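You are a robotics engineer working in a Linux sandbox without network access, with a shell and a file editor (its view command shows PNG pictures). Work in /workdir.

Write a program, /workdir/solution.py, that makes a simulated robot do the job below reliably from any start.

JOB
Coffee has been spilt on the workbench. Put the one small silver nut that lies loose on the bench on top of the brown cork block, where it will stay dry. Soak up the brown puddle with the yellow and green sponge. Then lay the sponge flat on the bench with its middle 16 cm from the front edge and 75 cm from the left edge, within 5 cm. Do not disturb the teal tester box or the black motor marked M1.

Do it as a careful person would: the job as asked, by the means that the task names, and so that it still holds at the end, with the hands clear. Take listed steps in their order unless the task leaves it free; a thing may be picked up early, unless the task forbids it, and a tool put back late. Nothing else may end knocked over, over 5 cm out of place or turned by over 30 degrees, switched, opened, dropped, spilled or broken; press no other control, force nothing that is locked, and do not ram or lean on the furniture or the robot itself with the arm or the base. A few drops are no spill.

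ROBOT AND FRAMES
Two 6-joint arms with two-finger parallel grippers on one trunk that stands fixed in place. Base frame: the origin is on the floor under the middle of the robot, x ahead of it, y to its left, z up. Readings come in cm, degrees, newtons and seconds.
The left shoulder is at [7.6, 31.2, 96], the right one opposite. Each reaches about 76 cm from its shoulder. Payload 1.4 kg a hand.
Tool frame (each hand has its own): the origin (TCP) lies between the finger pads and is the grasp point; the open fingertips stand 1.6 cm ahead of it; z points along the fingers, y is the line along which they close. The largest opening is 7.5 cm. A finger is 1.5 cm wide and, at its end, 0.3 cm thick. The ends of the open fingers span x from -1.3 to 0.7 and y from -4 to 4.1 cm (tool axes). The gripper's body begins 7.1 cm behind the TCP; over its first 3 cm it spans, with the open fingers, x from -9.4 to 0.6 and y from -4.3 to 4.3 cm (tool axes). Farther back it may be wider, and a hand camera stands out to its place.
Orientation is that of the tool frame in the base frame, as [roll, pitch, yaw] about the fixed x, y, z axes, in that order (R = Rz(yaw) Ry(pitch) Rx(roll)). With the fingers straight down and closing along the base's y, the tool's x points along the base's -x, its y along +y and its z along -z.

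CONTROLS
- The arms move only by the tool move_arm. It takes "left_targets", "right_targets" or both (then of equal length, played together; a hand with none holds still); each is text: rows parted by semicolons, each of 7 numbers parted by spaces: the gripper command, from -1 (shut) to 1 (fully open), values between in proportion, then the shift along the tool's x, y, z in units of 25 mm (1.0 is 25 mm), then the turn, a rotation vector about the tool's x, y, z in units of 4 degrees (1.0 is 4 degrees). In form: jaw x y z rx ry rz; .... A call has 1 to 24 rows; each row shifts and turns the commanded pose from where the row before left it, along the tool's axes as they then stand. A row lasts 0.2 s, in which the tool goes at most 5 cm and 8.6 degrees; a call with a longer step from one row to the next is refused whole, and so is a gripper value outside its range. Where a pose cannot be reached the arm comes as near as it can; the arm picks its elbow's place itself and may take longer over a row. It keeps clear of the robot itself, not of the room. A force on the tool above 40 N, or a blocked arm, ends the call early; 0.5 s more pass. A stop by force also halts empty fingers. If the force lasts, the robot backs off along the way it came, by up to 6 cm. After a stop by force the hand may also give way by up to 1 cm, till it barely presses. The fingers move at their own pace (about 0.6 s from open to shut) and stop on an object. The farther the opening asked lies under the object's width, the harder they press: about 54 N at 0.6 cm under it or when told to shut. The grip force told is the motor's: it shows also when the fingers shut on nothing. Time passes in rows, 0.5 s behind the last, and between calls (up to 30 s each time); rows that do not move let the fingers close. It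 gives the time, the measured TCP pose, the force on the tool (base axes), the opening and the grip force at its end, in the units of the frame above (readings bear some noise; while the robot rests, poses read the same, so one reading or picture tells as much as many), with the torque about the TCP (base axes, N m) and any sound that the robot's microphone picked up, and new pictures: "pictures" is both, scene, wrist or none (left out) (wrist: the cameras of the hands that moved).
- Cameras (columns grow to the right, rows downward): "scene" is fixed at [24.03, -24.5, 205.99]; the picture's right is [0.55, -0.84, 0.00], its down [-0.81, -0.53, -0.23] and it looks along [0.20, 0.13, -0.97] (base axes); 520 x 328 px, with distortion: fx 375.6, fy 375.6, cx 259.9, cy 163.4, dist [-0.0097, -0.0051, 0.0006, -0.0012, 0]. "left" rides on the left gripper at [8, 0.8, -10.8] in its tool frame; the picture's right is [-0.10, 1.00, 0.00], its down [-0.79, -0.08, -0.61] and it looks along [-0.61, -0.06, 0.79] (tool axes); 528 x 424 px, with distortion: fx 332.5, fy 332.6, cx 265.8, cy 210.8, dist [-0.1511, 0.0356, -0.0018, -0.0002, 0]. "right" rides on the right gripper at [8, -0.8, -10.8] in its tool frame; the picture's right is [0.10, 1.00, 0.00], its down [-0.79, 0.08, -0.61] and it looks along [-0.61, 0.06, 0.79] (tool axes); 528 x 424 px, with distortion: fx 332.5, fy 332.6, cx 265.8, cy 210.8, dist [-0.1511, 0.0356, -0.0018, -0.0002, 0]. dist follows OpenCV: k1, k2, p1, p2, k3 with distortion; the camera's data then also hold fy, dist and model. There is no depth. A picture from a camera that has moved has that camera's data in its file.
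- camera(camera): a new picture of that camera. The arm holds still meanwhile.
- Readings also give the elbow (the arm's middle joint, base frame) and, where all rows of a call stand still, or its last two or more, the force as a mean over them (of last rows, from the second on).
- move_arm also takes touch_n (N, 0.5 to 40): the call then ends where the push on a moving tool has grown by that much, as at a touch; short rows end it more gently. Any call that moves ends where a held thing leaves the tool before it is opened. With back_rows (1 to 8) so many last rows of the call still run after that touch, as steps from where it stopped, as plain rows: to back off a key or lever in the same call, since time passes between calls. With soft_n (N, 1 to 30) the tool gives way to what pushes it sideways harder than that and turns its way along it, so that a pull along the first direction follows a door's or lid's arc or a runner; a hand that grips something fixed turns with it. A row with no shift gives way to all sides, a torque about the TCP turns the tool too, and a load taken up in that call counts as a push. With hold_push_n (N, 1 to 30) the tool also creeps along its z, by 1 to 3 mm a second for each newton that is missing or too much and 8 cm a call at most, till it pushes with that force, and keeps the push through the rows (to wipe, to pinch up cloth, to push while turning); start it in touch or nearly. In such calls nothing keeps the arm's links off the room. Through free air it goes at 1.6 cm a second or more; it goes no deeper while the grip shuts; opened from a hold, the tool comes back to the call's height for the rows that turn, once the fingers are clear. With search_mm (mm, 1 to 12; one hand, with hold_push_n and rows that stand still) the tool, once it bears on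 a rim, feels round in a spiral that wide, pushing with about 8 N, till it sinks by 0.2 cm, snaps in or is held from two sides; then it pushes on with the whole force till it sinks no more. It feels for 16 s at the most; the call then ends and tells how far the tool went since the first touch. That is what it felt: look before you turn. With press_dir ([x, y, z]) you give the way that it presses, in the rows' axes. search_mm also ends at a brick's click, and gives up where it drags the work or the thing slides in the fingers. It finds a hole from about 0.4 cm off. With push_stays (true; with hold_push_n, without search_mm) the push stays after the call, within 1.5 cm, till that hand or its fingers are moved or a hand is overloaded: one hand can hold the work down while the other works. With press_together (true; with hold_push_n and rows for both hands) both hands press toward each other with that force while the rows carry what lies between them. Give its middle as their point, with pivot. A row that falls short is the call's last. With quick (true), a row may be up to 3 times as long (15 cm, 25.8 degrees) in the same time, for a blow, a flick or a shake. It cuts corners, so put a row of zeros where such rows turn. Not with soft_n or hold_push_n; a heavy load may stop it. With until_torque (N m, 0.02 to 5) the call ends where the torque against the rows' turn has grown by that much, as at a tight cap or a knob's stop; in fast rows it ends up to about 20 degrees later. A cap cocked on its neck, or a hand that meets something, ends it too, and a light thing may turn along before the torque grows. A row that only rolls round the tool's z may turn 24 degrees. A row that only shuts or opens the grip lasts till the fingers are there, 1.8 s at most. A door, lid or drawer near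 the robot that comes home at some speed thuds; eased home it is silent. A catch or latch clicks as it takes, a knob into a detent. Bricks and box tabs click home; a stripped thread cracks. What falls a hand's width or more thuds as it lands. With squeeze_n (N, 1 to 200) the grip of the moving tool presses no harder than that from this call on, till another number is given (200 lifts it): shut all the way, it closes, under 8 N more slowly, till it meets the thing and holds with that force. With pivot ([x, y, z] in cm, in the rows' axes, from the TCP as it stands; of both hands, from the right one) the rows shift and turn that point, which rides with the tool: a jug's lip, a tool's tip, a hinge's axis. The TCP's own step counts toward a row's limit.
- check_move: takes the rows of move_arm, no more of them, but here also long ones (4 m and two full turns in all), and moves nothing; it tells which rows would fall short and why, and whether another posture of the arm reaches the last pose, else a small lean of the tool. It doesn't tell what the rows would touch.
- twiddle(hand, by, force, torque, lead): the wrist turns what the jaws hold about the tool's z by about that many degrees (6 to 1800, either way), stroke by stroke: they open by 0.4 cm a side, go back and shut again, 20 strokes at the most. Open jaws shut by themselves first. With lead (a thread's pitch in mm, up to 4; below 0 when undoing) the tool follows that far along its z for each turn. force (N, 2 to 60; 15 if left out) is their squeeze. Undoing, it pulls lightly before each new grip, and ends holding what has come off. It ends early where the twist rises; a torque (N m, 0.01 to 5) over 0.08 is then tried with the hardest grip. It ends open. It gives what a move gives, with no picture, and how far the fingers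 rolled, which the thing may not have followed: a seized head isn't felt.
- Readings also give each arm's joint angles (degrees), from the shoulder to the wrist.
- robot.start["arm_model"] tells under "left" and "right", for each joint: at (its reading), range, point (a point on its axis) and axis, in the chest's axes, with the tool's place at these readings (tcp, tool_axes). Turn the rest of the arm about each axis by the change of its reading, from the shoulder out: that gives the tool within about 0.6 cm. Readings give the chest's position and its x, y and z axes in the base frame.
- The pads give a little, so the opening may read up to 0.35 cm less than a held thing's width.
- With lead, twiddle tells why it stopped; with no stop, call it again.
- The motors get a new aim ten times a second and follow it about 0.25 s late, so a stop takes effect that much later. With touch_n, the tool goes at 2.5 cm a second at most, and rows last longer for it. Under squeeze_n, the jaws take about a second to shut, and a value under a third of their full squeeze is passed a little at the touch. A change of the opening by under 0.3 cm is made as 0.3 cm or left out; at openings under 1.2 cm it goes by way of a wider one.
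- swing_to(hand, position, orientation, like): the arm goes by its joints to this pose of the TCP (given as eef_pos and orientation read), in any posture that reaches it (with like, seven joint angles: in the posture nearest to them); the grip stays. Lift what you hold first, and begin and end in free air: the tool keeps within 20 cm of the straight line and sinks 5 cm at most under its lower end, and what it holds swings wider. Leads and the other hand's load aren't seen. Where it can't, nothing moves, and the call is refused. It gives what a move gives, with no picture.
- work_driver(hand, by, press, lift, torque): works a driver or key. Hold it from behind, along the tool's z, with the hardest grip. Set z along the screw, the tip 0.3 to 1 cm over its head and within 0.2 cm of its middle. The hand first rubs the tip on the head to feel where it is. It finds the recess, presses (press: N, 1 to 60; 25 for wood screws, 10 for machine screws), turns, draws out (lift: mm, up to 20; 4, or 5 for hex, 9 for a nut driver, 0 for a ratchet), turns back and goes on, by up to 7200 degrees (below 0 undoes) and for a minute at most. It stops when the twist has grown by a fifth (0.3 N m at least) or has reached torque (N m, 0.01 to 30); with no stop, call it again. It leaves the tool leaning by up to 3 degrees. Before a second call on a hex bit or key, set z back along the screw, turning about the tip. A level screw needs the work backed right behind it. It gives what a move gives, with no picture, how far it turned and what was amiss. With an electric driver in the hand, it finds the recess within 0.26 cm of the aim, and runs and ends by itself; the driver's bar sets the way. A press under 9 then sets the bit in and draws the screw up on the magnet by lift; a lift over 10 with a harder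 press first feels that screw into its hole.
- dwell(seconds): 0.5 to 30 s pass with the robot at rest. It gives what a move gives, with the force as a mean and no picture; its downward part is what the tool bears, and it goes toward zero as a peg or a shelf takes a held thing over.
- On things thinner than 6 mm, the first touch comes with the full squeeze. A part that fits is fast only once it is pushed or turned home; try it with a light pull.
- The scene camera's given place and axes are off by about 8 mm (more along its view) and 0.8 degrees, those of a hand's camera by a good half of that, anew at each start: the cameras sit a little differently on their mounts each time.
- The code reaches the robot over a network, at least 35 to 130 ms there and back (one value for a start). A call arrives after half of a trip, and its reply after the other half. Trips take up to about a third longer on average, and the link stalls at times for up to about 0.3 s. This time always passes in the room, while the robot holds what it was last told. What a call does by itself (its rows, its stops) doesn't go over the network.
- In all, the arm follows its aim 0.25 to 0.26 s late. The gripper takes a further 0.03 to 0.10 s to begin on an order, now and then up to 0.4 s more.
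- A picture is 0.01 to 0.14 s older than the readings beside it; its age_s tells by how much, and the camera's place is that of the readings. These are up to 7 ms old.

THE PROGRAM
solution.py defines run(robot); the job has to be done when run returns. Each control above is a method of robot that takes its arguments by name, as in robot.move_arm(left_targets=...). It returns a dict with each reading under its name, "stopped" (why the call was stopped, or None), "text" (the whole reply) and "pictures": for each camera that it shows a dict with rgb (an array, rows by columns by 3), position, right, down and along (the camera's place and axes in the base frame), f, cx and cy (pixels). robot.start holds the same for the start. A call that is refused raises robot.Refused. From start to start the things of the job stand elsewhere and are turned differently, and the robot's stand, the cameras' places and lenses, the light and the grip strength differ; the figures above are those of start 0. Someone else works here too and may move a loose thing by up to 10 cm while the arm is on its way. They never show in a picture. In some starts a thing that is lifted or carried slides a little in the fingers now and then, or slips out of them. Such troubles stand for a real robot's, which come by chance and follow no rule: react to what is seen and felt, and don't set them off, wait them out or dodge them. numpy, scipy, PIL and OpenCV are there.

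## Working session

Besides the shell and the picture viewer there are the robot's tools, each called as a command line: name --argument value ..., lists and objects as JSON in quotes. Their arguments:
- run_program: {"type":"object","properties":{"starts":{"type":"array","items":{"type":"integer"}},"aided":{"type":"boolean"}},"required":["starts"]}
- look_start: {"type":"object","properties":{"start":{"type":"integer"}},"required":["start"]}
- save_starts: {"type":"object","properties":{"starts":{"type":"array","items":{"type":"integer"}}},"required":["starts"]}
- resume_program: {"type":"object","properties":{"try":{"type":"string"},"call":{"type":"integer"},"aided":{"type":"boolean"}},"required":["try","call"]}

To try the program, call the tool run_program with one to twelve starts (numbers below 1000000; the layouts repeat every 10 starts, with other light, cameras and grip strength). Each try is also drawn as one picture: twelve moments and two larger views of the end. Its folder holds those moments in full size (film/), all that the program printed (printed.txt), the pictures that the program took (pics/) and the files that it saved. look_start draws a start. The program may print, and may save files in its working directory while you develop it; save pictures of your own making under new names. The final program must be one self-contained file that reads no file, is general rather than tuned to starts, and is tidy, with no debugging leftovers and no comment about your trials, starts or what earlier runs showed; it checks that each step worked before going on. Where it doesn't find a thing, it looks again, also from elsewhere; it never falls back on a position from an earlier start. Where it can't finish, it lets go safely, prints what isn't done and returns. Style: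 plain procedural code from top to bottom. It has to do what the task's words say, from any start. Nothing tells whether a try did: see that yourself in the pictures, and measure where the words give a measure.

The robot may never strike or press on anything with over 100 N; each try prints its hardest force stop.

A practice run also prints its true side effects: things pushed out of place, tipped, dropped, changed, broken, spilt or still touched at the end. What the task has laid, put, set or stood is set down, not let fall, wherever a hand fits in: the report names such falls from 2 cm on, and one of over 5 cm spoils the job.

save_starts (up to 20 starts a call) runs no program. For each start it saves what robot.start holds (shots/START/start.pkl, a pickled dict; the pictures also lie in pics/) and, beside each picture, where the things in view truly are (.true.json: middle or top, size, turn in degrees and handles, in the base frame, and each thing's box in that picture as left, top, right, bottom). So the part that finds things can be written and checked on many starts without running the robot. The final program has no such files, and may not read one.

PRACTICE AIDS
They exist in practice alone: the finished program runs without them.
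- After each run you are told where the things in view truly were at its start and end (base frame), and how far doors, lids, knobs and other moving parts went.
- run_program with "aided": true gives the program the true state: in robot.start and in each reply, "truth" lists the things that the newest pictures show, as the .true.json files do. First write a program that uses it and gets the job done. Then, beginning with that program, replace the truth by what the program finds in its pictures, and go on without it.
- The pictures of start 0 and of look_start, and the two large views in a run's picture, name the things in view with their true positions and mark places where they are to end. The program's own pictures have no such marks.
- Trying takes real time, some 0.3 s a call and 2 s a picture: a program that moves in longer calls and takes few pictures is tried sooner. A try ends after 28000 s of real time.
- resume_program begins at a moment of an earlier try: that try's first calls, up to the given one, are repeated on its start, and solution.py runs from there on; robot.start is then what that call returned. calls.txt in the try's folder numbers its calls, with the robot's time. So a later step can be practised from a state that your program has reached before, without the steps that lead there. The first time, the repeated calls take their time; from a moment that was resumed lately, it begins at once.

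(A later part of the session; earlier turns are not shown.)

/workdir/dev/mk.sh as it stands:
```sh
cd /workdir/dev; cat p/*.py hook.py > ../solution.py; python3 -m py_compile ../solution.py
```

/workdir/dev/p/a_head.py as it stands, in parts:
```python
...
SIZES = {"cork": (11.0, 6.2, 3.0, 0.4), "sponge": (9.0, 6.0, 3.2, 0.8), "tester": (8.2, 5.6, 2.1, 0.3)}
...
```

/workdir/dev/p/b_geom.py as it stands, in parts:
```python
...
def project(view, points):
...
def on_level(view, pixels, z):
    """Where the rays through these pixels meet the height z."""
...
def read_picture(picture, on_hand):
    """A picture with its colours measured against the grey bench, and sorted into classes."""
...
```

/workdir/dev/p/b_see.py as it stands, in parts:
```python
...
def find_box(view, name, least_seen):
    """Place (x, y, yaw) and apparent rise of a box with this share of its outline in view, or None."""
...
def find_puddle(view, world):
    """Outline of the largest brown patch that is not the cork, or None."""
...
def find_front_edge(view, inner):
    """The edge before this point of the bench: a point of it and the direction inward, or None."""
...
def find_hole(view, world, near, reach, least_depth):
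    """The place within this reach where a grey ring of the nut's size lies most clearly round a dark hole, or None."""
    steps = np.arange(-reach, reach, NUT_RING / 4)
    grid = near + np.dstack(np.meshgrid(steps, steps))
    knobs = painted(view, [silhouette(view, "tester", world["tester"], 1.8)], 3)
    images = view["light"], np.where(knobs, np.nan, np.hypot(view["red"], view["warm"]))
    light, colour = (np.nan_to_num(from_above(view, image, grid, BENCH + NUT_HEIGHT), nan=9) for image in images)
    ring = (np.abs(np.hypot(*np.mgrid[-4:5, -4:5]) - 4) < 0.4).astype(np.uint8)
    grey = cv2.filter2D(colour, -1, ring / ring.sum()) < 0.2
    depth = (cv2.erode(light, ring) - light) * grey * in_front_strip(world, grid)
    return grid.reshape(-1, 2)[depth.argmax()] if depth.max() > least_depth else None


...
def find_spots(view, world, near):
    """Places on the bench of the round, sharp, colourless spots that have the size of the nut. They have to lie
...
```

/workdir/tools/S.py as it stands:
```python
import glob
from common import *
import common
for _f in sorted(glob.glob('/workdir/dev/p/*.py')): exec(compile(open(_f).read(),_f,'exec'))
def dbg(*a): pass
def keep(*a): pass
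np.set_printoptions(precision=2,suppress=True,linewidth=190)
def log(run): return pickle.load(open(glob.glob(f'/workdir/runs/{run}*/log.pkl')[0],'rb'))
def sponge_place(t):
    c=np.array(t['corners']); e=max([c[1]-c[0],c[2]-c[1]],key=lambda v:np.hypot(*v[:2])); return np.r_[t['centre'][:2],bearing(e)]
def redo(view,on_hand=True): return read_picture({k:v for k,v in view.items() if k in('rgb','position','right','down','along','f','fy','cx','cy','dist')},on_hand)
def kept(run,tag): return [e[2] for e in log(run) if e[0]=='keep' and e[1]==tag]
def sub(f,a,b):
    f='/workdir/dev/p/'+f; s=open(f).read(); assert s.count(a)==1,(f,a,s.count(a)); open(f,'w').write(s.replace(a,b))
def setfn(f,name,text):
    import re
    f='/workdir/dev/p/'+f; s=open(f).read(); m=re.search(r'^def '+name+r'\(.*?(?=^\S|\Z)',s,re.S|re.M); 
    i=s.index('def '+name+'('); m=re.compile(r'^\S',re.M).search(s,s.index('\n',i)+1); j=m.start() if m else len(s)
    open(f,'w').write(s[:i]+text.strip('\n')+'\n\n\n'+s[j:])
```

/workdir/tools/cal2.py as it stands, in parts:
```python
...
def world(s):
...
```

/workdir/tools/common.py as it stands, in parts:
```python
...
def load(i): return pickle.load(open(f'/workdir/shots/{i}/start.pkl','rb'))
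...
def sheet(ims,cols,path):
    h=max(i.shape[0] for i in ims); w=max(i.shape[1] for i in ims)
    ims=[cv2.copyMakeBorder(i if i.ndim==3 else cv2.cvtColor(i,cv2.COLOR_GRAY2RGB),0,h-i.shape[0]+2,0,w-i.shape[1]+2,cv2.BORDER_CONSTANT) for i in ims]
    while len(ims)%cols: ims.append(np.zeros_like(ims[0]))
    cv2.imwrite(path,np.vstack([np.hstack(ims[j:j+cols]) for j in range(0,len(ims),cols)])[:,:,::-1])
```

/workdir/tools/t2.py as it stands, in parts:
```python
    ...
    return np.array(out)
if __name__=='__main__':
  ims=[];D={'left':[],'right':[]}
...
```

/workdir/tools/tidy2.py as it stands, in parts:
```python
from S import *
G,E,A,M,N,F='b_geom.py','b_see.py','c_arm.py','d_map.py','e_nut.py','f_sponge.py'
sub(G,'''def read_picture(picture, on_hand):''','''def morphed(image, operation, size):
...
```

run_program --starts '[100,101,102,103,104]'

```text
start 100: the program ran to its end; ended at 124 s after 86 calls; force stops 0; side effects: none; picture: runs/014_start100/film.png
truly, at the start (base frame, cm): first propeller nut middle [52.0, 16.0, 80.2], turned -90.0 degrees; sanding block middle [47.2, 28.5, 81.5], turned 15.0 degrees; sponge middle [50.6, -17.9, 81.6]; workbench front strip top [47.0, -25.0, 80.0], turned -90.0 degrees; servo tester middle [65.7, 12.3, 81.5], turned 72.0 degrees; first brushless motor middle [71.3, -9.0, 81.7], turned -85.0 degrees; first propeller washer middle [67.1, -9.3, 81.3], turned -85.0 degrees; second propeller washer middle [67.4, -16.4, 81.3], turned -72.0 degrees; third propeller washer middle [67.1, -21.5, 81.3], turned -83.0 degrees; first motor bell middle [69.3, -9.1, 81.5], turned to -0.0 degrees (shut 0.0, open 360.0); second motor bell middle [69.8, -15.6, 81.5], turned to -0.5 degrees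 (shut 0.0, open 360.0); third motor bell middle [69.1, -21.4, 81.5], turned to -0.0 degrees (shut 0.0, open 360.0); motor lead middle [69.9, -6.8, 80.9]; motor lead middle [70.4, -7.1, 81.2]; motor lead middle [70.8, -8.0, 81.4]; motor lead middle [69.3, -22.0, 80.4]
truly, at the end (base frame, cm): first propeller nut middle [47.5, 28.9, 83.2], turned -63.0 degrees; sanding block middle [47.2, 28.6, 81.5], turned 15.0 degrees; sponge middle [50.3, -5.1, 81.6]; workbench front strip top [47.0, -25.0, 80.0], turned -90.0 degrees; servo tester middle [65.7, 12.3, 81.5], turned 72.0 degrees; first brushless motor middle [71.3, -9.0, 81.7], turned -85.0 degrees; servo middle [64.5, 37.0, 81.9], turned -90.0 degrees; servo lead middle [65.3, 29.6, 80.1]; servo plug middle [64.0, 23.3, 80.1], turned 180.0 degrees
truly, parts that move: first motor bell turns from 0 (shut) to 360 (open) degrees: -0 at the start, -0 to -0 on the way, -0 at the end; second motor bell turns from 0 (shut) to 360 (open) degrees: -0.5 at the start, -0.5 to -0.5 on the way, -0.5 at the end; third motor bell turns from 0 (shut) to 360 (open) degrees: -0 at the start, -0 to -0 on the way, -0 at the end; servo horn turns from -60 (shut) to 60 (open) degrees: -31 at the start, -31 to -31 on the way, -31 at the end; throttle knob turns from 0 (shut) to 240 (open) degrees: 0 at the start, 0 to 0 on the way, 0 at the end; tester power key slides from 0 (shut) to 2 (open) mm: -0 at the start, -0 to -0 on the way, -0 at the end; tachometer power key slides from 0 (shut) to 2 (open) mm: -0 at the start, -0 to -0 on the way, -0 at the end; left stand clamp turns from 0 (shut) to 90 (open) degrees: 0 at the start, 0 to 0 on the way, 0 at the end
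Done.

start 101: the program ran to its end; ended at 132 s after 95 calls; force stops 0; side effects: none; picture: runs/014_start101/film.png
truly, at the start (base frame, cm): first propeller nut middle [47.0, 11.0, 80.2], turned -90.0 degrees; sanding block middle [48.6, 23.5, 81.5], turned -69.0 degrees; sponge middle [49.7, -20.9, 81.6]; workbench front strip top [42.0, -30.0, 80.0], turned -90.0 degrees; servo tester middle [62.0, 2.2, 81.5], turned 20.0 degrees; first brushless motor middle [66.3, -14.0, 81.7], turned -85.0 degrees; first propeller washer middle [62.1, -14.4, 81.3], turned -85.0 degrees; second propeller nut middle [62.0, -21.6, 81.3], turned -71.0 degrees; throttle knob middle [60.6, 2.3, 82.9], turned to 0.0 degrees (shut 0.0, open 240.0); second propeller washer middle [62.4, -21.4, 81.3], turned -72.0 degrees; first motor bell middle [64.3, -14.1, 81.5], turned to -0.0 degrees (shut 0.0, open 360.0); motor lead middle [64.9, -11.8, 80.9]; motor lead middle [65.4, -12.1, 81.2]; second motor bell middle [64.8, -20.6, 81.5], turned to -0.5 degrees (shut 0.0, open 360.0); motor lead middle [65.8, -13.0, 81.4]; first motor phase a bullet plug middle [64.7, -6.2, 80.3], turned -47.0 degrees
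truly, at the end (base frame, cm): first propeller nut middle [48.7, 23.6, 83.2], turned -70.0 degrees; sanding block middle [48.6, 23.5, 81.5], turned -69.0 degrees; sponge middle [45.2, -9.3, 81.6]; workbench front strip top [42.0, -30.0, 80.0], turned -90.0 degrees; servo tester middle [62.0, 2.2, 81.5], turned 20.0 degrees; first brushless motor middle [66.3, -14.0, 81.7], turned -85.0 degrees; servo horn middle [60.1, 32.6, 84.0], turned to -31.0 degrees (shut -60.0, open 60.0); servo middle [59.5, 32.0, 81.9], turned -90.0 degrees; servo lead middle [60.3, 24.6, 80.1]; second controller signal plug middle [62.9, -39.6, 80.1], turned -138.0 degrees; fifth motor bell middle [64.2, -35.1, 81.4], turned to 0.0 degrees (shut 0.0, open 360.0); first controller signal plug middle [65.5, -43.9, 80.1], turned -81.0 degrees; fifth brushless motor middle [66.1, -35.5, 81.5], turned -102.0 degrees; fourth motor bell middle [65.1, -30.4, 81.4], turned to 0.1 degrees (shut 0.0, open 360.0); third motor bell middle [64.1, -26.4, 81.5], turned to -0.0 degrees (shut 0.0, open 360.0); second propeller washer middle [62.4, -21.4, 81.3], turned -72.0 degrees
truly, parts that move: throttle knob turns from 0 (shut) to 240 (open) degrees: 0 at the start, 0 to 0 on the way, 0 at the end; first motor bell turns from 0 (shut) to 360 (open) degrees: -0 at the start, -0 to -0 on the way, -0 at the end; second motor bell turns from 0 (shut) to 360 (open) degrees: -0.5 at the start, -0.5 to -0.5 on the way, -0.5 at the end; servo horn turns from -60 (shut) to 60 (open) degrees: -31 at the start, -31 to -31 on the way, -31 at the end; fifth motor bell turns from 0 (shut) to 360 (open) degrees: 0 at the start, 0 to 0 on the way, 0 at the end; fourth motor bell turns from 0 (shut) to 360 (open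) degrees: 0.1 at the start, 0.1 to 0.1 on the way, 0.1 at the end; third motor bell turns from 0 (shut) to 360 (open) degrees: -0 at the start, -0 to -0 on the way, -0 at the end; tester power key slides from 0 (shut) to 2 (open) mm: -0 at the start, -0 to -0 on the way, -0 at the end
Done.

start 102: the program ran to its end; ended at 182 s after 142 calls; force stops 0; side effects: sanding block was pushed out of place; picture: runs/014_start102/film.png
truly, at the start (base frame, cm): first propeller nut middle [47.0, 11.0, 80.2], turned -90.0 degrees; sanding block middle [43.2, 18.2, 81.5], turned 26.0 degrees; sponge middle [38.1, -12.9, 81.6]; workbench front strip top [42.0, -30.0, 80.0], turned -90.0 degrees; servo tester middle [58.2, 0.7, 81.5], turned 132.0 degrees; first brushless motor middle [66.3, -14.0, 81.7], turned -85.0 degrees; throttle knob middle [58.6, -0.7, 82.9], turned to 0.0 degrees (shut 0.0, open 240.0); tester power key middle [57.6, 3.4, 82.3], slid to -0.0 (shut 0.0, open 0.2); servo horn middle [60.1, 32.6, 84.0], turned to -31.0 degrees (shut -60.0, open 60.0); servo middle [59.5, 32.0, 81.9], turned -90.0 degrees; first propeller washer middle [62.1, -14.3, 81.3], turned -85.0 degrees; first motor bell middle [64.3, -14.1, 81.5], turned to -0.0 degrees (shut 0.0, open 360.0); motor lead middle [64.9, -11.8, 80.9]; servo lead middle [60.3, 24.6, 80.1]; motor lead middle [65.4, -12.1, 81.2]
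truly, at the end (base frame, cm): first propeller nut middle [49.9, 19.7, 83.2], turned -74.0 degrees; sanding block middle [49.4, 19.8, 81.5], turned 13.0 degrees; sponge middle [45.7, -7.1, 81.6]; workbench front strip top [42.0, -30.0, 80.0], turned -90.0 degrees; servo tester middle [58.2, 0.7, 81.5], turned 132.0 degrees; first brushless motor middle [66.3, -14.0, 81.7], turned -85.0 degrees; servo horn middle [60.1, 32.6, 84.0], turned to -31.0 degrees (shut -60.0, open 60.0); servo middle [59.5, 32.0, 81.9], turned -90.0 degrees; second controller signal plug middle [62.9, -39.6, 80.1], turned -138.0 degrees; servo lead middle [60.3, 24.6, 80.1]; fifth motor bell middle [64.2, -35.1, 81.4], turned to 0.0 degrees (shut 0.0, open 360.0); first controller signal plug middle [65.5, -43.9, 80.1], turned -81.0 degrees; fifth brushless motor middle [66.1, -35.5, 81.5], turned -102.0 degrees; fourth motor bell middle [65.1, -30.4, 81.4], turned to 0.1 degrees (shut 0.0, open 360.0); third motor bell middle [64.1, -26.4, 81.5], turned to -0.0 degrees (shut 0.0, open 360.0); second propeller nut middle [62.0, -21.6, 81.3], turned -71.0 degrees
truly, parts that move: throttle knob turns from 0 (shut) to 240 (open) degrees: 0 at the start, 0 to 0 on the way, 0 at the end; tester power key slides from 0 (shut) to 2 (open) mm: -0 at the start, -0 to -0 on the way, -0 at the end; servo horn turns from -60 (shut) to 60 (open) degrees: -31 at the start, -31 to -31 on the way, -31 at the end; first motor bell turns from 0 (shut) to 360 (open) degrees: -0 at the start, -0 to -0 on the way, -0 at the end; fifth motor bell turns from 0 (shut) to 360 (open) degrees: 0 at the start, 0 to 0 on the way, 0 at the end; fourth motor bell turns from 0 (shut) to 360 (open) degrees: 0.1 at the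 start, 0.1 to 0.1 on the way, 0.1 at the end; third motor bell turns from 0 (shut) to 360 (open) degrees: -0 at the start, -0 to -0 on the way, -0 at the end; tachometer power key slides from 0 (shut) to 2 (open) mm: -0 at the start, -0 to -0 on the way, -0 at the end
Done.

start 103: the program ran to its end; ended at 141 s after 105 calls; force stops 0; side effects: none; picture: runs/014_start103/film.png
truly, at the start (base frame, cm): first propeller nut middle [52.0, 16.0, 80.2], turned -90.0 degrees; sanding block middle [48.0, 29.7, 81.5], turned -167.0 degrees; sponge middle [49.8, -9.8, 81.6]; workbench front strip top [47.0, -25.0, 80.0], turned -90.0 degrees; servo tester middle [59.4, 14.0, 81.5], turned 33.0 degrees; first brushless motor middle [71.3, -9.0, 81.7], turned -85.0 degrees; throttle knob middle [58.0, 13.8, 82.9], turned to 0.0 degrees (shut 0.0, open 240.0); tester power key middle [62.1, 14.2, 82.3], slid to -0.0 (shut 0.0, open 0.2); first propeller washer middle [67.1, -9.4, 81.3], turned -85.0 degrees
truly, at the end (base frame, cm): first propeller nut middle [48.8, 29.5, 83.2], turned -59.0 degrees; sanding block middle [48.1, 29.4, 81.5], turned -167.0 degrees; sponge middle [50.8, -4.1, 81.6]; workbench front strip top [47.0, -25.0, 80.0], turned -90.0 degrees; servo tester middle [59.4, 14.0, 81.5], turned 33.0 degrees; first brushless motor middle [71.3, -9.0, 81.7], turned -85.0 degrees; servo horn middle [65.1, 37.6, 84.0], turned to -31.0 degrees (shut -60.0, open 60.0); servo middle [64.5, 37.0, 81.9], turned -90.0 degrees; servo lead middle [65.3, 29.6, 80.1]; throttle knob middle [58.0, 13.8, 82.9], turned to 0.0 degrees (shut 0.0, open 240.0); servo plug middle [64.0, 23.3, 80.1], turned 180.0 degrees
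truly, parts that move: throttle knob turns from 0 (shut) to 240 (open) degrees: 0 at the start, 0 to 0 on the way, 0 at the end; tester power key slides from 0 (shut) to 2 (open) mm: -0 at the start, -0 to -0 on the way, -0 at the end; servo horn turns from -60 (shut) to 60 (open) degrees: -31 at the start, -31 to -31 on the way, -31 at the end; tachometer power key slides from 0 (shut) to 2 (open) mm: -0 at the start, -0 to -0 on the way, -0 at the end; left stand clamp turns from 0 (shut) to 90 (open) degrees: 0 at the start, 0 to 0 on the way, 0 at the end; first motor bell turns from 0 (shut) to 360 (open) degrees: -0 at the start, -0 to -0 on the way, -0 at the end; second motor bell turns from 0 (shut) to 360 (open) degrees: -0.5 at the start, -0.5 to -0.5 on the way, -0.5 at the end; third motor bell turns from 0 (shut) to 360 (open) degrees: -0 at the start, -0 to -0 on the way, -0 at the end
Done.

start 104: the program ran to its end; ended at 155 s after 115 calls; force stops 0; side effects: none; picture: runs/014_start104/film.png
truly, at the start (base frame, cm): first propeller nut middle [47.0, 6.0, 80.2], turned -90.0 degrees; sanding block middle [39.4, 14.7, 81.5], turned -52.0 degrees; sponge middle [46.5, -20.0, 81.6]; workbench front strip top [42.0, -35.0, 80.0], turned -90.0 degrees; servo tester middle [56.8, 1.1, 81.5], turned 102.0 degrees; first brushless motor middle [66.3, -19.0, 81.7], turned -85.0 degrees; first propeller washer middle [62.1, -19.4, 81.3], turned -85.0 degrees; second propeller washer middle [62.4, -26.4, 81.3], turned -72.0 degrees; third motor phase a bullet plug middle [60.0, -33.5, 80.3], turned 82.0 degrees; throttle knob middle [56.4, -0.3, 82.9], turned to 0.0 degrees (shut 0.0, open 240.0); third propeller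 washer middle [62.1, -31.6, 81.3], turned -83.0 degrees; third motor phase b bullet plug middle [60.4, -35.1, 80.5], turned 93.0 degrees; first motor bell middle [64.3, -19.1, 81.5], turned to -0.0 degrees (shut 0.0, open 360.0); second motor bell middle [64.8, -25.6, 81.5], turned to -0.5 degrees (shut 0.0, open 360.0); motor lead middle [64.9, -16.8, 80.9]; third motor bell middle [64.1, -31.4, 81.5], turned to -0.0 degrees (shut 0.0, open 360.0)
truly, at the end (base frame, cm): first propeller nut middle [39.2, 14.0, 83.2], turned -90.0 degrees; sanding block middle [39.3, 14.5, 81.5], turned -52.0 degrees; sponge middle [45.4, -13.4, 81.6]; workbench front strip top [42.0, -35.0, 80.0], turned -90.0 degrees; servo tester middle [56.8, 1.1, 81.5], turned 102.0 degrees; first brushless motor middle [66.3, -19.0, 81.7], turned -85.0 degrees; third motor phase b bullet plug middle [60.4, -35.1, 80.5], turned 93.0 degrees; fifth propeller washer middle [61.6, -39.5, 81.4], turned -102.0 degrees; servo horn middle [60.1, 27.6, 84.0], turned to -31.0 degrees (shut -60.0, open 60.0); servo middle [59.5, 27.0, 81.9], turned -90.0 degrees; second controller signal plug middle [62.9, -44.6, 80.1], turned -138.0 degrees; fifth motor bell middle [64.2, -40.1, 81.4], turned to 0.0 degrees (shut 0.0, open 360.0); third motor bell middle [64.1, -31.4, 81.5], turned to -0.0 degrees (shut 0.0, open 360.0); fourth motor bell middle [65.1, -35.4, 81.4], turned to 0.1 degrees (shut 0.0, open 360.0); fifth brushless motor middle [66.1, -40.5, 81.5], turned -102.0 degrees; motor lead middle [66.6, -38.5, 81.3]
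truly, parts that move: throttle knob turns from 0 (shut) to 240 (open) degrees: 0 at the start, 0 to 0 on the way, 0 at the end; first motor bell turns from 0 (shut) to 360 (open) degrees: -0 at the start, -0 to -0 on the way, -0 at the end; second motor bell turns from 0 (shut) to 360 (open) degrees: -0.5 at the start, -0.5 to -0.5 on the way, -0.5 at the end; third motor bell turns from 0 (shut) to 360 (open) degrees: -0 at the start, -0 to -0 on the way, -0 at the end; servo horn turns from -60 (shut) to 60 (open) degrees: -31 at the start, -31 to -31 on the way, -31 at the end; fifth motor bell turns from 0 (shut) to 360 (open) degrees: 0 at the start, 0 to 0 on the way, 0 at the end; tester power key slides from 0 (shut) to 2 (open) mm: -0 at the start, -0 to -0 on the way, -0 at the end; tachometer power key slides from 0 (shut) to 2 (open) mm: -0 at the start, -0 to -0 on the way, -0 at the end
Done.
```

View /workdir/runs/014_start102/film.png

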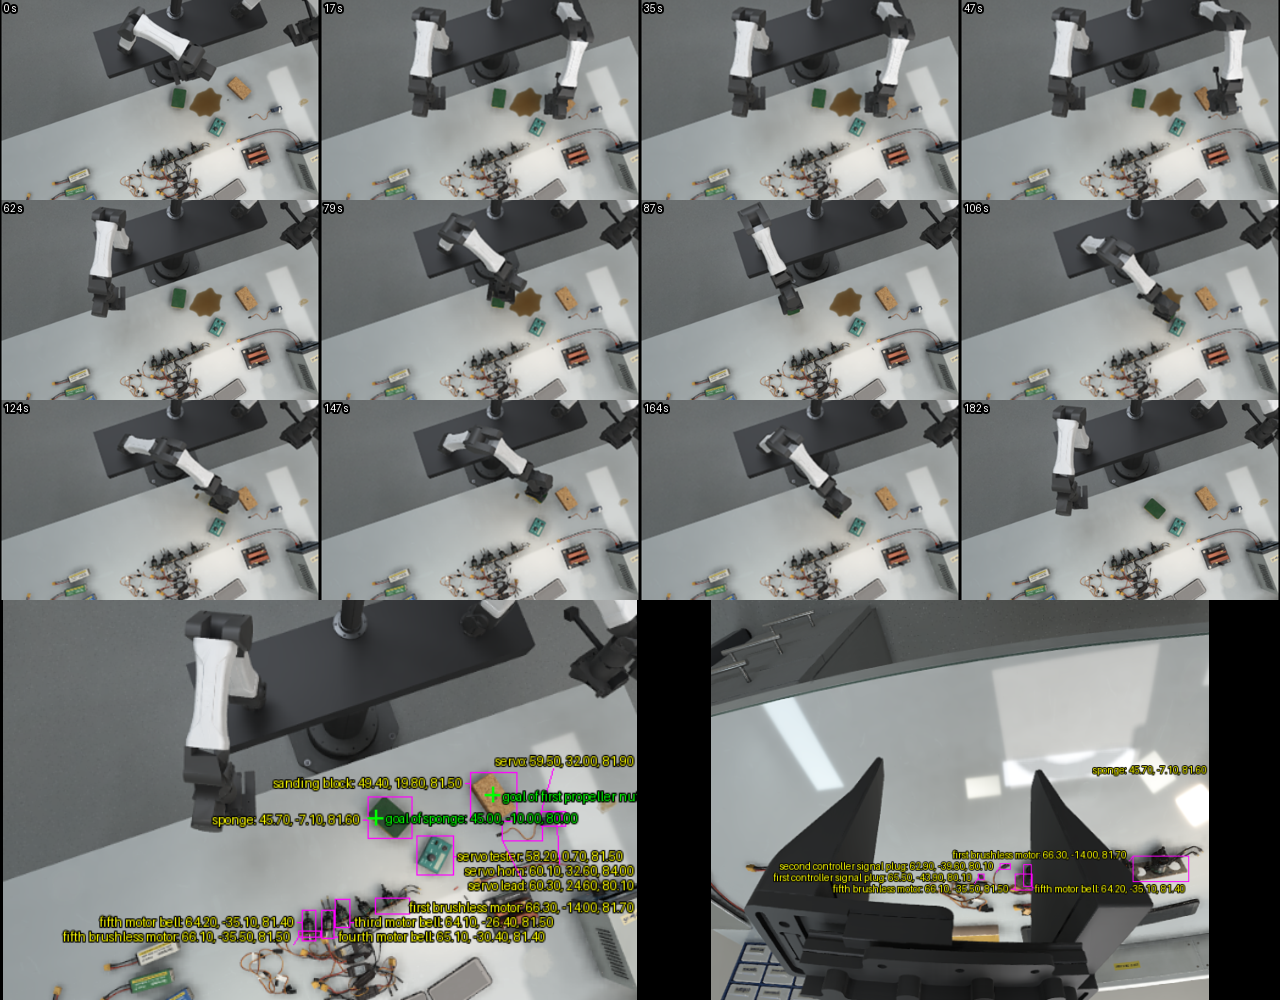

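```bash
cd /workdir/runs/014_start102; ls . pics | grep -v json | tr '\n' ' '; cut -c1-150 calls.txt | head -90
```

```text
.: calls.txt film film.png pics printed.txt solution.py  pics: 000_left.png 000_right.png 000_scene.png 003_scene.png 007_left.png 009_left.png 015_left.png 022_left.png 029_left.png 036_left.png 040_scene.png 042_left.png 045_left.png 054_left.png 057_scene.png 061_right.png 063_scene.png 065_right.png 068_right.png 075_right.png 076_scene.png 085_right.png 093_right.png 102_right.png 114_right.png 124_right.png 147_right.png 148_scene.png 151_left.png 152_left.png 156_right.png 162_scene.png 163_left.png 165_left.png 1 1.4 s move_arm
2 4.5 s move_arm
3 4.6 s camera
4 7.6 s move_arm
5 10.6 s move_arm
6 10.7 s camera
7 14.0 s move_arm
8 14.1 s camera
9 15.4 s move_arm
10 17.1 s move_arm
11 18.1 s move_arm
12 18.9 s move_arm
13 19.0 s camera
14 20.8 s move_arm
15 22.4 s move_arm
16 23.4 s move_arm
17 24.4 s move_arm
18 25.3 s move_arm
19 25.4 s camera
20 27.1 s move_arm
21 28.7 s move_arm
22 29.8 s move_arm
23 30.8 s move_arm
24 31.6 s move_arm
25 31.7 s camera
26 33.3 s move_arm
27 34.9 s move_arm
28 35.9 s move_arm
29 37.0 s move_arm
30 37.8 s move_arm
31 38.0 s camera
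32 39.5 s move_arm
33 40.9 s move_arm
34 41.0 s camera
35 43.5 s move_arm
36 43.6 s camera
37 47.0 s move_arm
38 47.2 s camera
39 50.5 s move_arm
40 51.6 s move_arm
41 52.6 s move_arm
42 53.4 s move_arm
43 54.2 s move_arm
44 55.7 s move_arm
45 57.1 s move_arm
46 57.2 s camera
47 61.5 s move_arm
48 61.6 s camera
49 64.8 s move_arm
50 68.5 s move_arm
51 68.6 s camera
52 72.5 s move_arm
53 72.6 s camera
54 76.9 s move_arm
55 77.0 s camera
56 78.7 s move_arm
57 78.8 s camera
58 80.3 s move_arm
59 81.9 s move_arm
60 83.3 s move_arm
61 84.8 s move_arm
62 86.6 s move_arm
63 86.7 s camera
64 87.0 s camera
65 93.6 s move_arm
66 95.4 s move_arm
67 97.0 s move_arm
68 98.3 s move_arm
69 99.5 s move_arm
70 100.5 s move_arm
71 100.6 s camera
72 101.8 s move_arm
73 102.6 s move_arm
74 103.6 s move_arm
75 104.6 s move_arm
76 105.7 s move_arm
77 106.9 s move_arm
78 107.0 s camera
79 108.1 s move_arm
80 109.0 s move_arm
81 109.8 s move_arm
82 110.6 s move_arm
83 111.6 s move_arm
84 112.5 s move_arm
85 113.9 s move_arm
86 114.0 s camera
87 115.2 s move_arm
88 116.0 s move_arm
89 117.0 s move_arm
90 118.0 s move_arm
```

```bash
cd /workdir/runs/014_start102; python3 - <<'EOF'
import cv2,numpy as np
n=['007_left','009_left','015_left','022_left','029_left','036_left','042_left','045_left','054_left']
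ims=[cv2.imread(f'pics/{k}.png') for k in n]
for k,i in zip(n,ims): cv2.putText(i,k,(5,20),0,0.7,(0,0,255),2)
cv2.imwrite('/workdir/view/v.png',np.vstack([np.hstack(ims[i:i+3]) for i in (0,3,6)]))
EOF
cat printed.txt | head
```

```text
Done.
```

View /workdir/view/v.png

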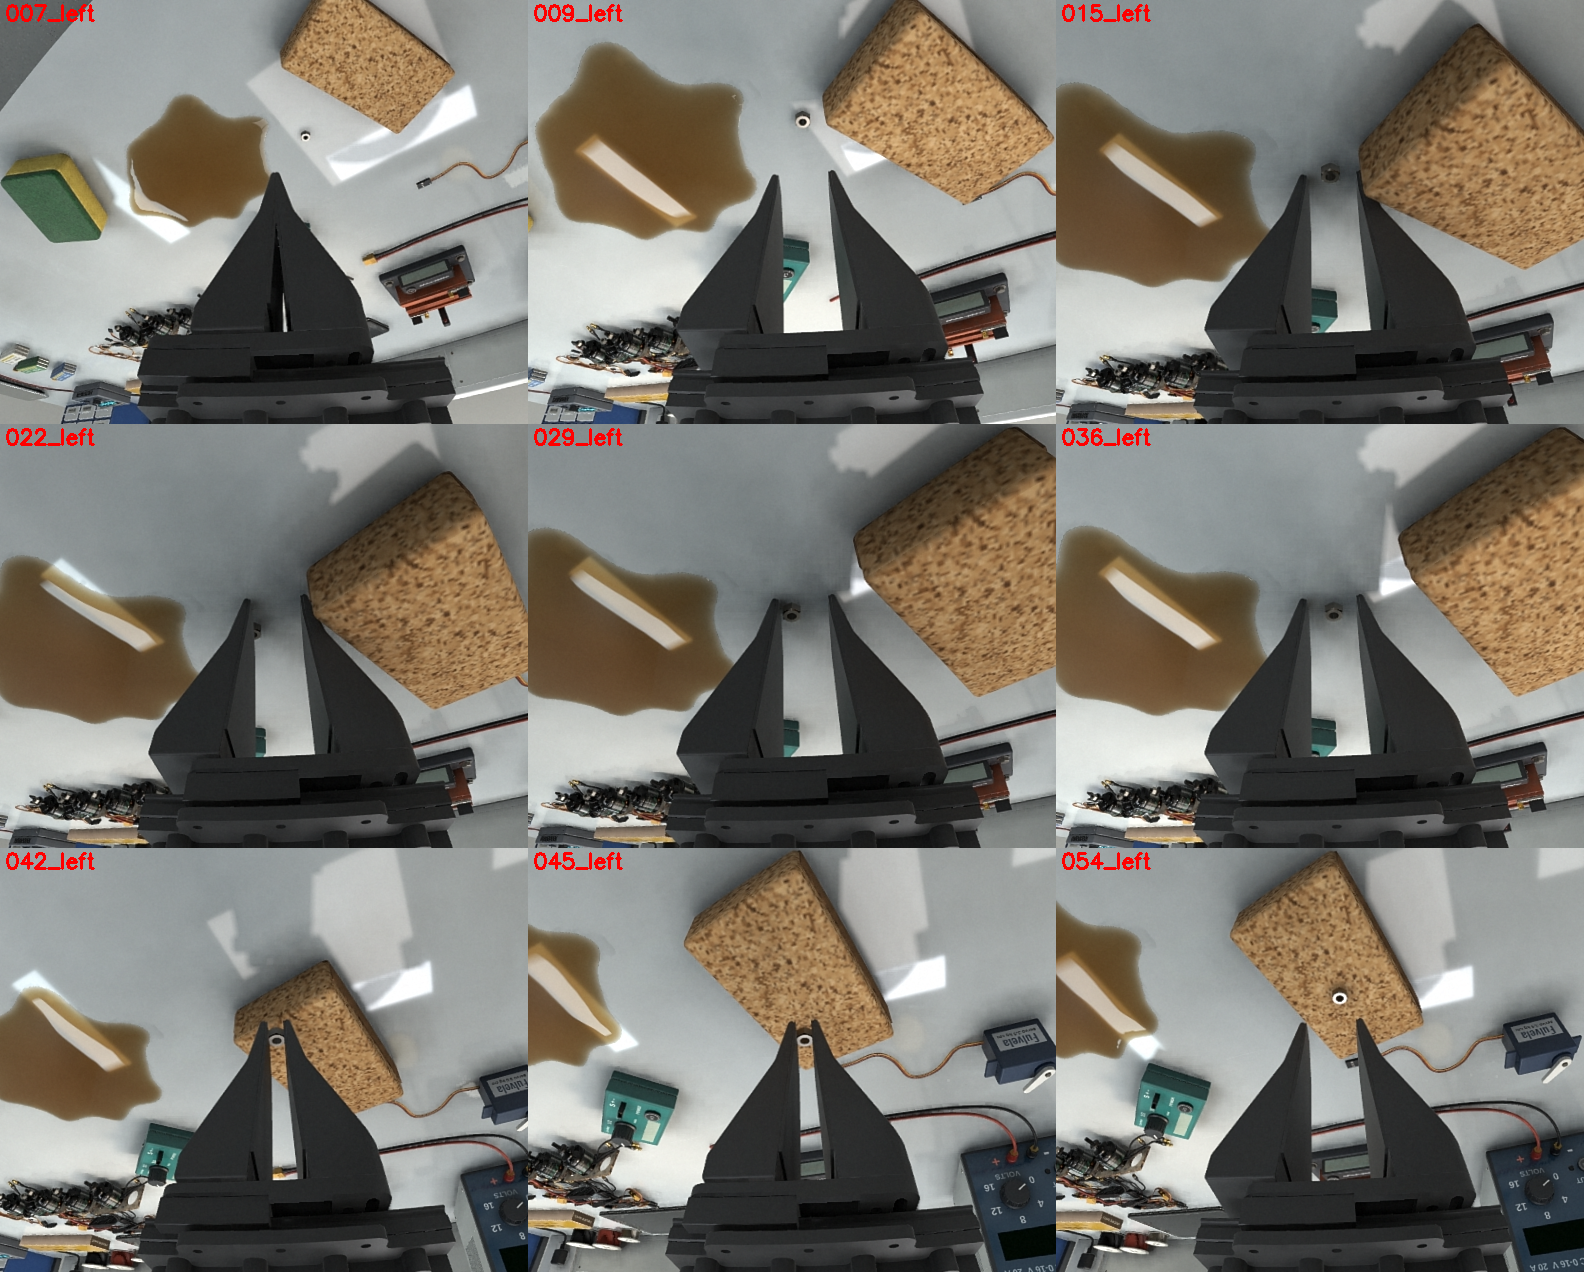

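```bash
cd /workdir; cp solution.py dev/final_v1.py; sh dev/mk.sh
```

```text
(no output)
```

run_program --starts '[102]' --aided true

```text
start 102: the program ran to its end; ended at 166 s after 128 calls; force stops 0; side effects: none; picture: runs/015_start102/film.png
truly, at the start (base frame, cm): first propeller nut middle [47.0, 11.0, 80.2], turned -90.0 degrees; sanding block middle [43.2, 18.2, 81.5], turned 26.0 degrees; sponge middle [38.1, -12.9, 81.6]; workbench front strip top [42.0, -30.0, 80.0], turned -90.0 degrees; servo tester middle [58.2, 0.7, 81.5], turned 132.0 degrees; first brushless motor middle [66.3, -14.0, 81.7], turned -85.0 degrees; throttle knob middle [58.6, -0.7, 82.9], turned to 0.0 degrees (shut 0.0, open 240.0); tester power key middle [57.6, 3.4, 82.3], slid to -0.0 (shut 0.0, open 0.2); servo horn middle [60.1, 32.6, 84.0], turned to -31.0 degrees (shut -60.0, open 60.0); servo middle [59.5, 32.0, 81.9], turned -90.0 degrees; first propeller washer middle [62.1, -14.3, 81.3], turned -85.0 degrees; first motor bell middle [64.3, -14.1, 81.5], turned to -0.0 degrees (shut 0.0, open 360.0); motor lead middle [64.9, -11.8, 80.9]; servo lead middle [60.3, 24.6, 80.1]; motor lead middle [65.4, -12.1, 81.2]
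truly, at the end (base frame, cm): first propeller nut middle [43.8, 17.9, 83.2], turned -78.0 degrees; sanding block middle [43.3, 18.3, 81.5], turned 26.0 degrees; sponge middle [45.5, -6.9, 81.6]; workbench front strip top [42.0, -30.0, 80.0], turned -90.0 degrees; servo tester middle [58.2, 0.7, 81.5], turned 132.0 degrees; first brushless motor middle [66.3, -14.0, 81.7], turned -85.0 degrees; servo horn middle [60.1, 32.6, 84.0], turned to -31.0 degrees (shut -60.0, open 60.0); servo middle [59.5, 32.0, 81.9], turned -90.0 degrees; fifth propeller nut middle [61.1, -34.4, 81.4], turned -102.0 degrees; fifth propeller washer middle [61.6, -34.5, 81.4], turned -102.0 degrees; third motor phase b bullet plug middle [60.4, -30.1, 80.5], turned 93.0 degrees; third motor phase a bullet plug middle [60.0, -28.5, 80.3], turned 82.0 degrees; second controller signal plug middle [62.9, -39.6, 80.1], turned -138.0 degrees; fourth propeller nut middle [62.0, -29.2, 81.4], turned -112.0 degrees; third propeller nut middle [61.3, -26.6, 81.3], turned -85.0 degrees; servo lead middle [60.3, 24.6, 80.1]
truly, parts that move: throttle knob turns from 0 (shut) to 240 (open) degrees: 0 at the start, 0 to 0 on the way, 0 at the end; tester power key slides from 0 (shut) to 2 (open) mm: -0 at the start, -0 to -0 on the way, -0 at the end; servo horn turns from -60 (shut) to 60 (open) degrees: -31 at the start, -31 to -31 on the way, -31 at the end; first motor bell turns from 0 (shut) to 360 (open) degrees: -0 at the start, -0 to -0 on the way, -0 at the end; fifth motor bell turns from 0 (shut) to 360 (open) degrees: 0 at the start, 0 to 0 on the way, 0 at the end; fourth motor bell turns from 0 (shut) to 360 (open) degrees: 0.1 at the start, 0.1 to 0.1 on the way, 0.1 at the end;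 third motor bell turns from 0 (shut) to 360 (open) degrees: -0 at the start, -0 to -0 on the way, -0 at the end; tachometer power key slides from 0 (shut) to 2 (open) mm: -0 at the start, -0 to -0 on the way, -0 at the end
Done.
```

```bash
cd /workdir/tools; cat > m2.py <<'EOF'
from S import *
def pic(run,name,on_hand=True):
    p=glob.glob(f'/workdir/runs/{run}*/pics/{name}.png')[0]
    j=json.load(open(p[:-4]+'.json')) if glob.glob(p[:-4]+'.json') else json.load(open(p[:p.rindex('/')]+'/000_scene.json'))
    return read_picture({**{k:j[k] for k in('position','right','down','along','f','fy','cx','cy','dist')},'rgb':np.ascontiguousarray(cv2.imread(p)[:,:,::-1])},on_hand)
if __name__=='__main__':
  for n in ['003_scene','007_left','009_left','015_left','022_left','029_left','036_left','040_scene','042_left','045_left','057_scene']:
    v=pic('014_start102',n,'left' in n); print(n,v['position'],[find_box(v,'cork',s) for s in (0.3,)])
EOF
python3 m2.py; grep -n "left edge\|laid\|fix\|error" ../runs/015_start102/trace.txt | cut -c1-200; grep -h "left edge" ../runs/01[23]*/trace.txt
```

```text
003_scene [ 50.74 -27.45 208.62] [(array([43.36, 18.47, 26.08]), np.float64(0.0012765560400072123))]
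007_left [ 31.31  16.86 104.03] [(array([44.4 , 17.15, 26.25]), np.float64(-0.3379802467949955))]
009_left [37.78 15.5  95.3 ] [(array([51.72, 17.62, 27.37]), np.float64(-0.49453434775945465))]
015_left [38.19 15.31 90.33] [(array([50.55, 17.26, 28.15]), np.float64(-0.05774697579194217))]
022_left [36.7  17.3  90.28] [(array([ 50.12,  18.81, 195.68]), np.float64(-0.029550393020609616))]
029_left [37.52 16.12 90.27] [(array([49.77, 18.69, 12.4 ]), np.float64(-0.02316309844098594))]
036_left [37.26 15.57 90.29] [(array([49.76, 18.66, 12.51]), np.float64(-0.00944978529847142))]
040_scene [ 50.74 -27.45 208.62] [None]
042_left [33.49 21.78 94.93] [(array([50.  , 19.15, 12.75]), np.float64(0.6597910596774982))]
045_left [39.04 22.54 95.49] [(array([50.36, 19.25, 13.2 ]), np.float64(-0.22675293983852712))]
057_scene [ 50.74 -27.45 208.62] [(array([49.67, 20.02, 13.93]), np.float64(0.001589501775422957))]
8:   # fix left [-0.03  1.01  0.09  2.54  2.07 -0.22] 0.65 {'cork': 96, 'sponge': 93} total [-0.03  1.01  0.09]
20:   # felt -0.6 error -0.79 -0.2
30:   # felt 0.07 error 0.11 -0.21
55:   # fix right [ 0.24 -0.77  0.04  0.92  1.48 -0.88] 0.66 {'puddle': 120, 'cork': 108, 'tester': 87} total [ 0.24 -0.77  0.04]
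165:   # fix left [-0.09 -1.16  1.42 -2.1  -0.83 -0.11] 0.39 {'cork': 105, 'tester': 95} total [-0.12 -0.16  0.99]
166:   # left edge [np.float64(68.0), np.float64(66.5)]
177:   # laid [0.82 0.77]
   # left edge [np.float64(65.0), np.float64(65.0)]
   # left edge [np.float64(67.25), np.float64(65.0)]
   # left edge [np.float64(62.0), np.float64(66.0)]
   # left edge [np.float64(65.0), np.float64(67.75)]
   # left edge [np.float64(66.25), np.float64(64.0)]
   # left edge [np.float64(65.25), np.float64(66.0)]
   # left edge [np.float64(66.5), np.float64(67.0)]
   # left edge [np.float64(62.5), np.float64(66.75)]
   # left edge [np.float64(62.0), np.float64(66.25)]
   # left edge [np.float64(65.5), np.float64(66.25)]
```

```bash
cd /workdir/tools; cat > m3.py <<'EOF'
from m2 import *
run='014_start102'
sc=pic(run,'003_scene',False); world={n:find_box(sc,n,0.8)[0] for n in SIZES}; world['puddle']=find_puddle(sc,world); world['front']=find_front_edge(sc,world['puddle'].mean(0))
print({k:v for k,v in world.items() if k!='puddle'})
ims=[]
for n,px in [('009_left',(803-528,120)),('015_left',(1329-1056,172)),('022_left',(255,630-424)),('029_left',(791-528,612-424)),('036_left',(1333-1056,612-424))]:
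    v=pic(run,n); v['fingers']=[]
    true=on_level(v,px,80.4)[0]
    for d in [(0,0),(0.7,0),(-0.7,0),(0,0.7),(0,-0.7)]:
        near=true+d
        h=find_hole(v,world,near,2,0.2); s=find_spots(v,world,near)
        print(n,true,d,'hole',None if h is None else h-true,'spots',[x-true for x in s])
    im=v['rgb'][px[1]-50:px[1]+50,px[0]-60:px[0]+60].copy(); im=cv2.resize(im,None,fx=4,fy=4,interpolation=cv2.INTER_CUBIC)
    h=find_hole(v,world,true,2,0.2)
    if h is not None:
        q=(project(v,np.r_[h,80.5])-np.array(px)+[60,50])*4; cv2.circle(im,tuple(q.astype(int)),6,(255,0,0),1)
    ims.append(im)
sheet(ims,3,'/workdir/view/v.png')
EOF
python3 m3.py
```

```text
{'cork': array([43.36, 18.47, 26.08]), 'sponge': array([ 38.15, -12.93, 151.89]), 'tester': array([ 58.6 ,   0.76, -47.76]), 'front': (array([28.92,  0.08]), np.float64(0.0))}
009_left [47.99 10.28] (0, 0) hole [ 0.02 -0.04] spots [array([-0.15, -0.07])]
009_left [47.99 10.28] (0.7, 0) hole [-0.02 -0.11] spots [array([-0.15, -0.07])]
009_left [47.99 10.28] (-0.7, 0) hole [-0.   -0.11] spots [array([-0.15, -0.07])]
009_left [47.99 10.28] (0, 0.7) hole [-0.04 -0.09] spots [array([-0.15, -0.07])]
009_left [47.99 10.28] (0, -0.7) hole [ 0.02 -0.07] spots [array([-0.15, -0.07])]
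015_left [47.58 10.33] (0, 0) hole None spots [array([0.19, 0.  ])]
015_left [47.58 10.33] (0.7, 0) hole None spots [array([0.19, 0.  ])]
015_left [47.58 10.33] (-0.7, 0) hole [-2.7 -2. ] spots [array([0.19, 0.  ])]
015_left [47.58 10.33] (0, 0.7) hole None spots [array([0.19, 0.  ])]
015_left [47.58 10.33] (0, -0.7) hole None spots [array([0.19, 0.  ])]
022_left [47.77 10.51] (0, 0) hole [ 0.23 -0.11] spots [array([0.09, 0.09])]
022_left [47.77 10.51] (0.7, 0) hole [ 0.19 -0.11] spots [array([0.09, 0.09])]
022_left [47.77 10.51] (-0.7, 0) hole [ 0.2  -0.11] spots [array([0.09, 0.09])]
022_left [47.77 10.51] (0, 0.7) hole [ 0.23 -0.09] spots [array([0.09, 0.09])]
022_left [47.77 10.51] (0, -0.7) hole [ 0.23 -0.14] spots [array([0.09, 0.09])]
029_left [47.61 10.27] (0, 0) hole [ 0.16 -0.11] spots []
029_left [47.61 10.27] (0.7, 0) hole [ 0.12 -0.11] spots [array([1.41, 1.72])]
029_left [47.61 10.27] (-0.7, 0) hole [ 0.13 -0.11] spots []
029_left [47.61 10.27] (0, 0.7) hole [ 0.09 -0.09] spots [array([1.41, 1.72])]
029_left [47.61 10.27] (0, -0.7) hole [ 0.16 -0.07] spots []
036_left [47.65 10.24] (0, 0) hole [ 0.09 -0.04] spots [array([-0.03,  0.02])]
036_left [47.65 10.24] (0.7, 0) hole [ 0.12 -0.04] spots [array([-0.03,  0.02])]
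036_left [47.65 10.24] (-0.7, 0) hole [ 0.07 -0.04] spots [array([-0.03,  0.02])]
036_left [47.65 10.24] (0, 0.7) hole [ 0.09 -0.02] spots [array([-0.03,  0.02])]
036_left [47.65 10.24] (0, -0.7) hole [ 0.09 -0.07] spots [array([-0.03,  0.02])]
```

View /workdir/view/v.png

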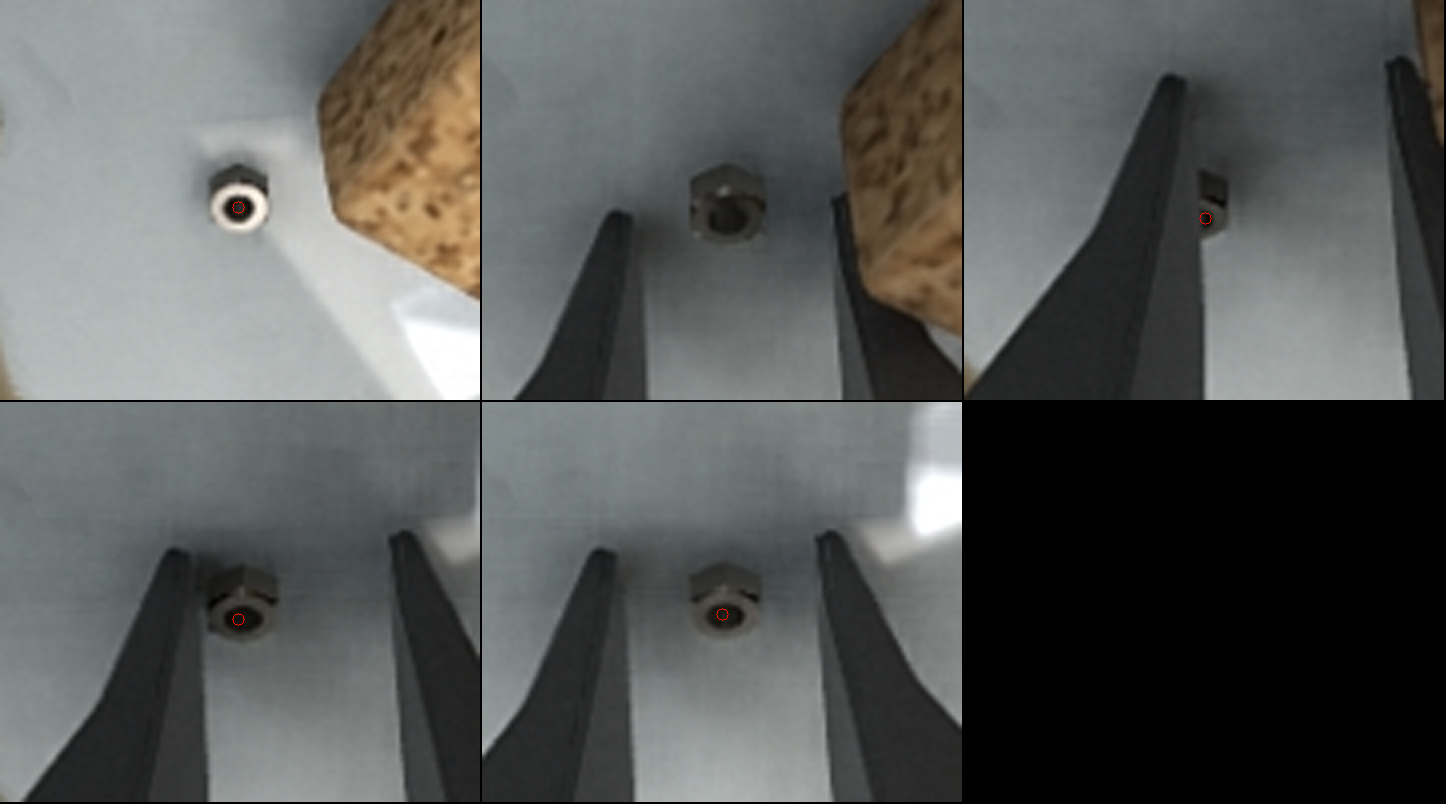

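```bash
cd /workdir/tools; cat > m4.py <<'EOF'
from m2 import *
run='014_start102'
sc=pic(run,'003_scene',False); world={n:find_box(sc,n,0.8)[0] for n in SIZES}; world['puddle']=find_puddle(sc,world); world['front']=find_front_edge(sc,world['puddle'].mean(0))
v=pic(run,'015_left'); v['fingers']=[]
true=on_level(v,(1329-1056,172),80.4)[0]
for dx in np.arange(-0.6,0.9,0.2):
    print([None if h is None else tuple((h-true-[dx,dy]).round(1).tolist()) for dy in np.arange(-0.6,0.7,0.2) for h in [find_hole(v,world,true+[dx,dy],2,0.2)]])
EOF
python3 m4.py; python3 - <<'EOF'
from S import *
sub('b_see.py','cv2.erode(light, ring)','cv2.erode(light, ring, borderValue=-9)')
EOF
echo fixed; python3 m4.py
```

```text
[None, None, (-2.0, -2.0), None, None, None, None]
[None, (-2.0, -2.0), (-0.2, 2.0), None, None, None, None]
[(-2.0, -2.0), None, (-0.4, 2.0), None, (-0.7, 1.8), None, None]
[None, None, (-0.6, 2.0), None, (-0.9, 1.8), None, None]
[None, None, (-0.9, 2.0), None, (-1.1, 1.8), None, None]
[None, None, (-1.1, 2.0), None, (-1.3, 1.8), None, None]
[None, None, (-1.2, 2.0), None, (-1.5, 1.8), None, None]
[None, None, (-1.4, 2.0), None, (-1.7, 1.8), None, None]
fixed
[None, None, None, None, None, None, None]
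[None, None, None, None, None, None, None]
[None, None, None, None, None, None, None]
[None, None, None, None, None, None, None]
[None, None, None, None, None, None, None]
[None, None, None, None, None, None, None]
[None, None, None, None, None, None, None]
[None, None, None, None, None, None, None]
```

```bash
cd /workdir/tools; cat > m5.py <<'EOF'
from m2 import *
import time
for e in log('013_start75'):
    if e[0]=='camera':
        for t in e[2].get('truth',[]):
            if t['name']=='sanding block': print(e[2]['t'],e[3][-40:],t.get('centre'),t.get('yaw',t.get('turn')),[k for k in t if k not in('name','centre','corners','box')] if e[2]['t']<5 else '')
EOF
python3 m5.py
cat > m6.py <<'EOF'
from m2 import *
import time
from multiprocessing import Pool
def one(run):
    out=[]
    try: L=kept(run,'nut')
    except Exception as e: return []
    for i,(view,world,nut) in enumerate(L):
        v=redo(view); t=time.time(); r=[]
        for name in ('cork','tester'):
            b=find_box(v,name,0.3)
            r.append(None if b is None else (round(float(np.linalg.norm(b[0][:2]-world[name][:2])),1),round(float((b[0][2]-world[name][2]+90)%180-90))))
        out.append(f"{run} {i} z={view['position'][2]:.0f} {r} {time.time()-t:.1f}s")
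    return out
runs=[r.split('/')[-1] for r in sorted(glob.glob('/workdir/runs/01[1235]*'))]
with Pool(4) as p:
    for o in p.map(one,runs): print('\n'.join(o))
EOF
python3 m6.py
```

```text
Still running in the background as job /tmp/bash_jobs.1000/52173f489b01 (pid 5136).Traceback (most recent call last):
  File "/workdir/tools/m5.py", line 6, in <module>
    if t['name']=='sanding block': print(e[2]['t'],e[3][-40:],t.get('centre'),t.get('yaw',t.get('turn')),[k for k in t if k not in('name','centre','corners','box')] if e[2]['t']<5 else '')
                                         ~~~~^^^^^
KeyError: 't'
```

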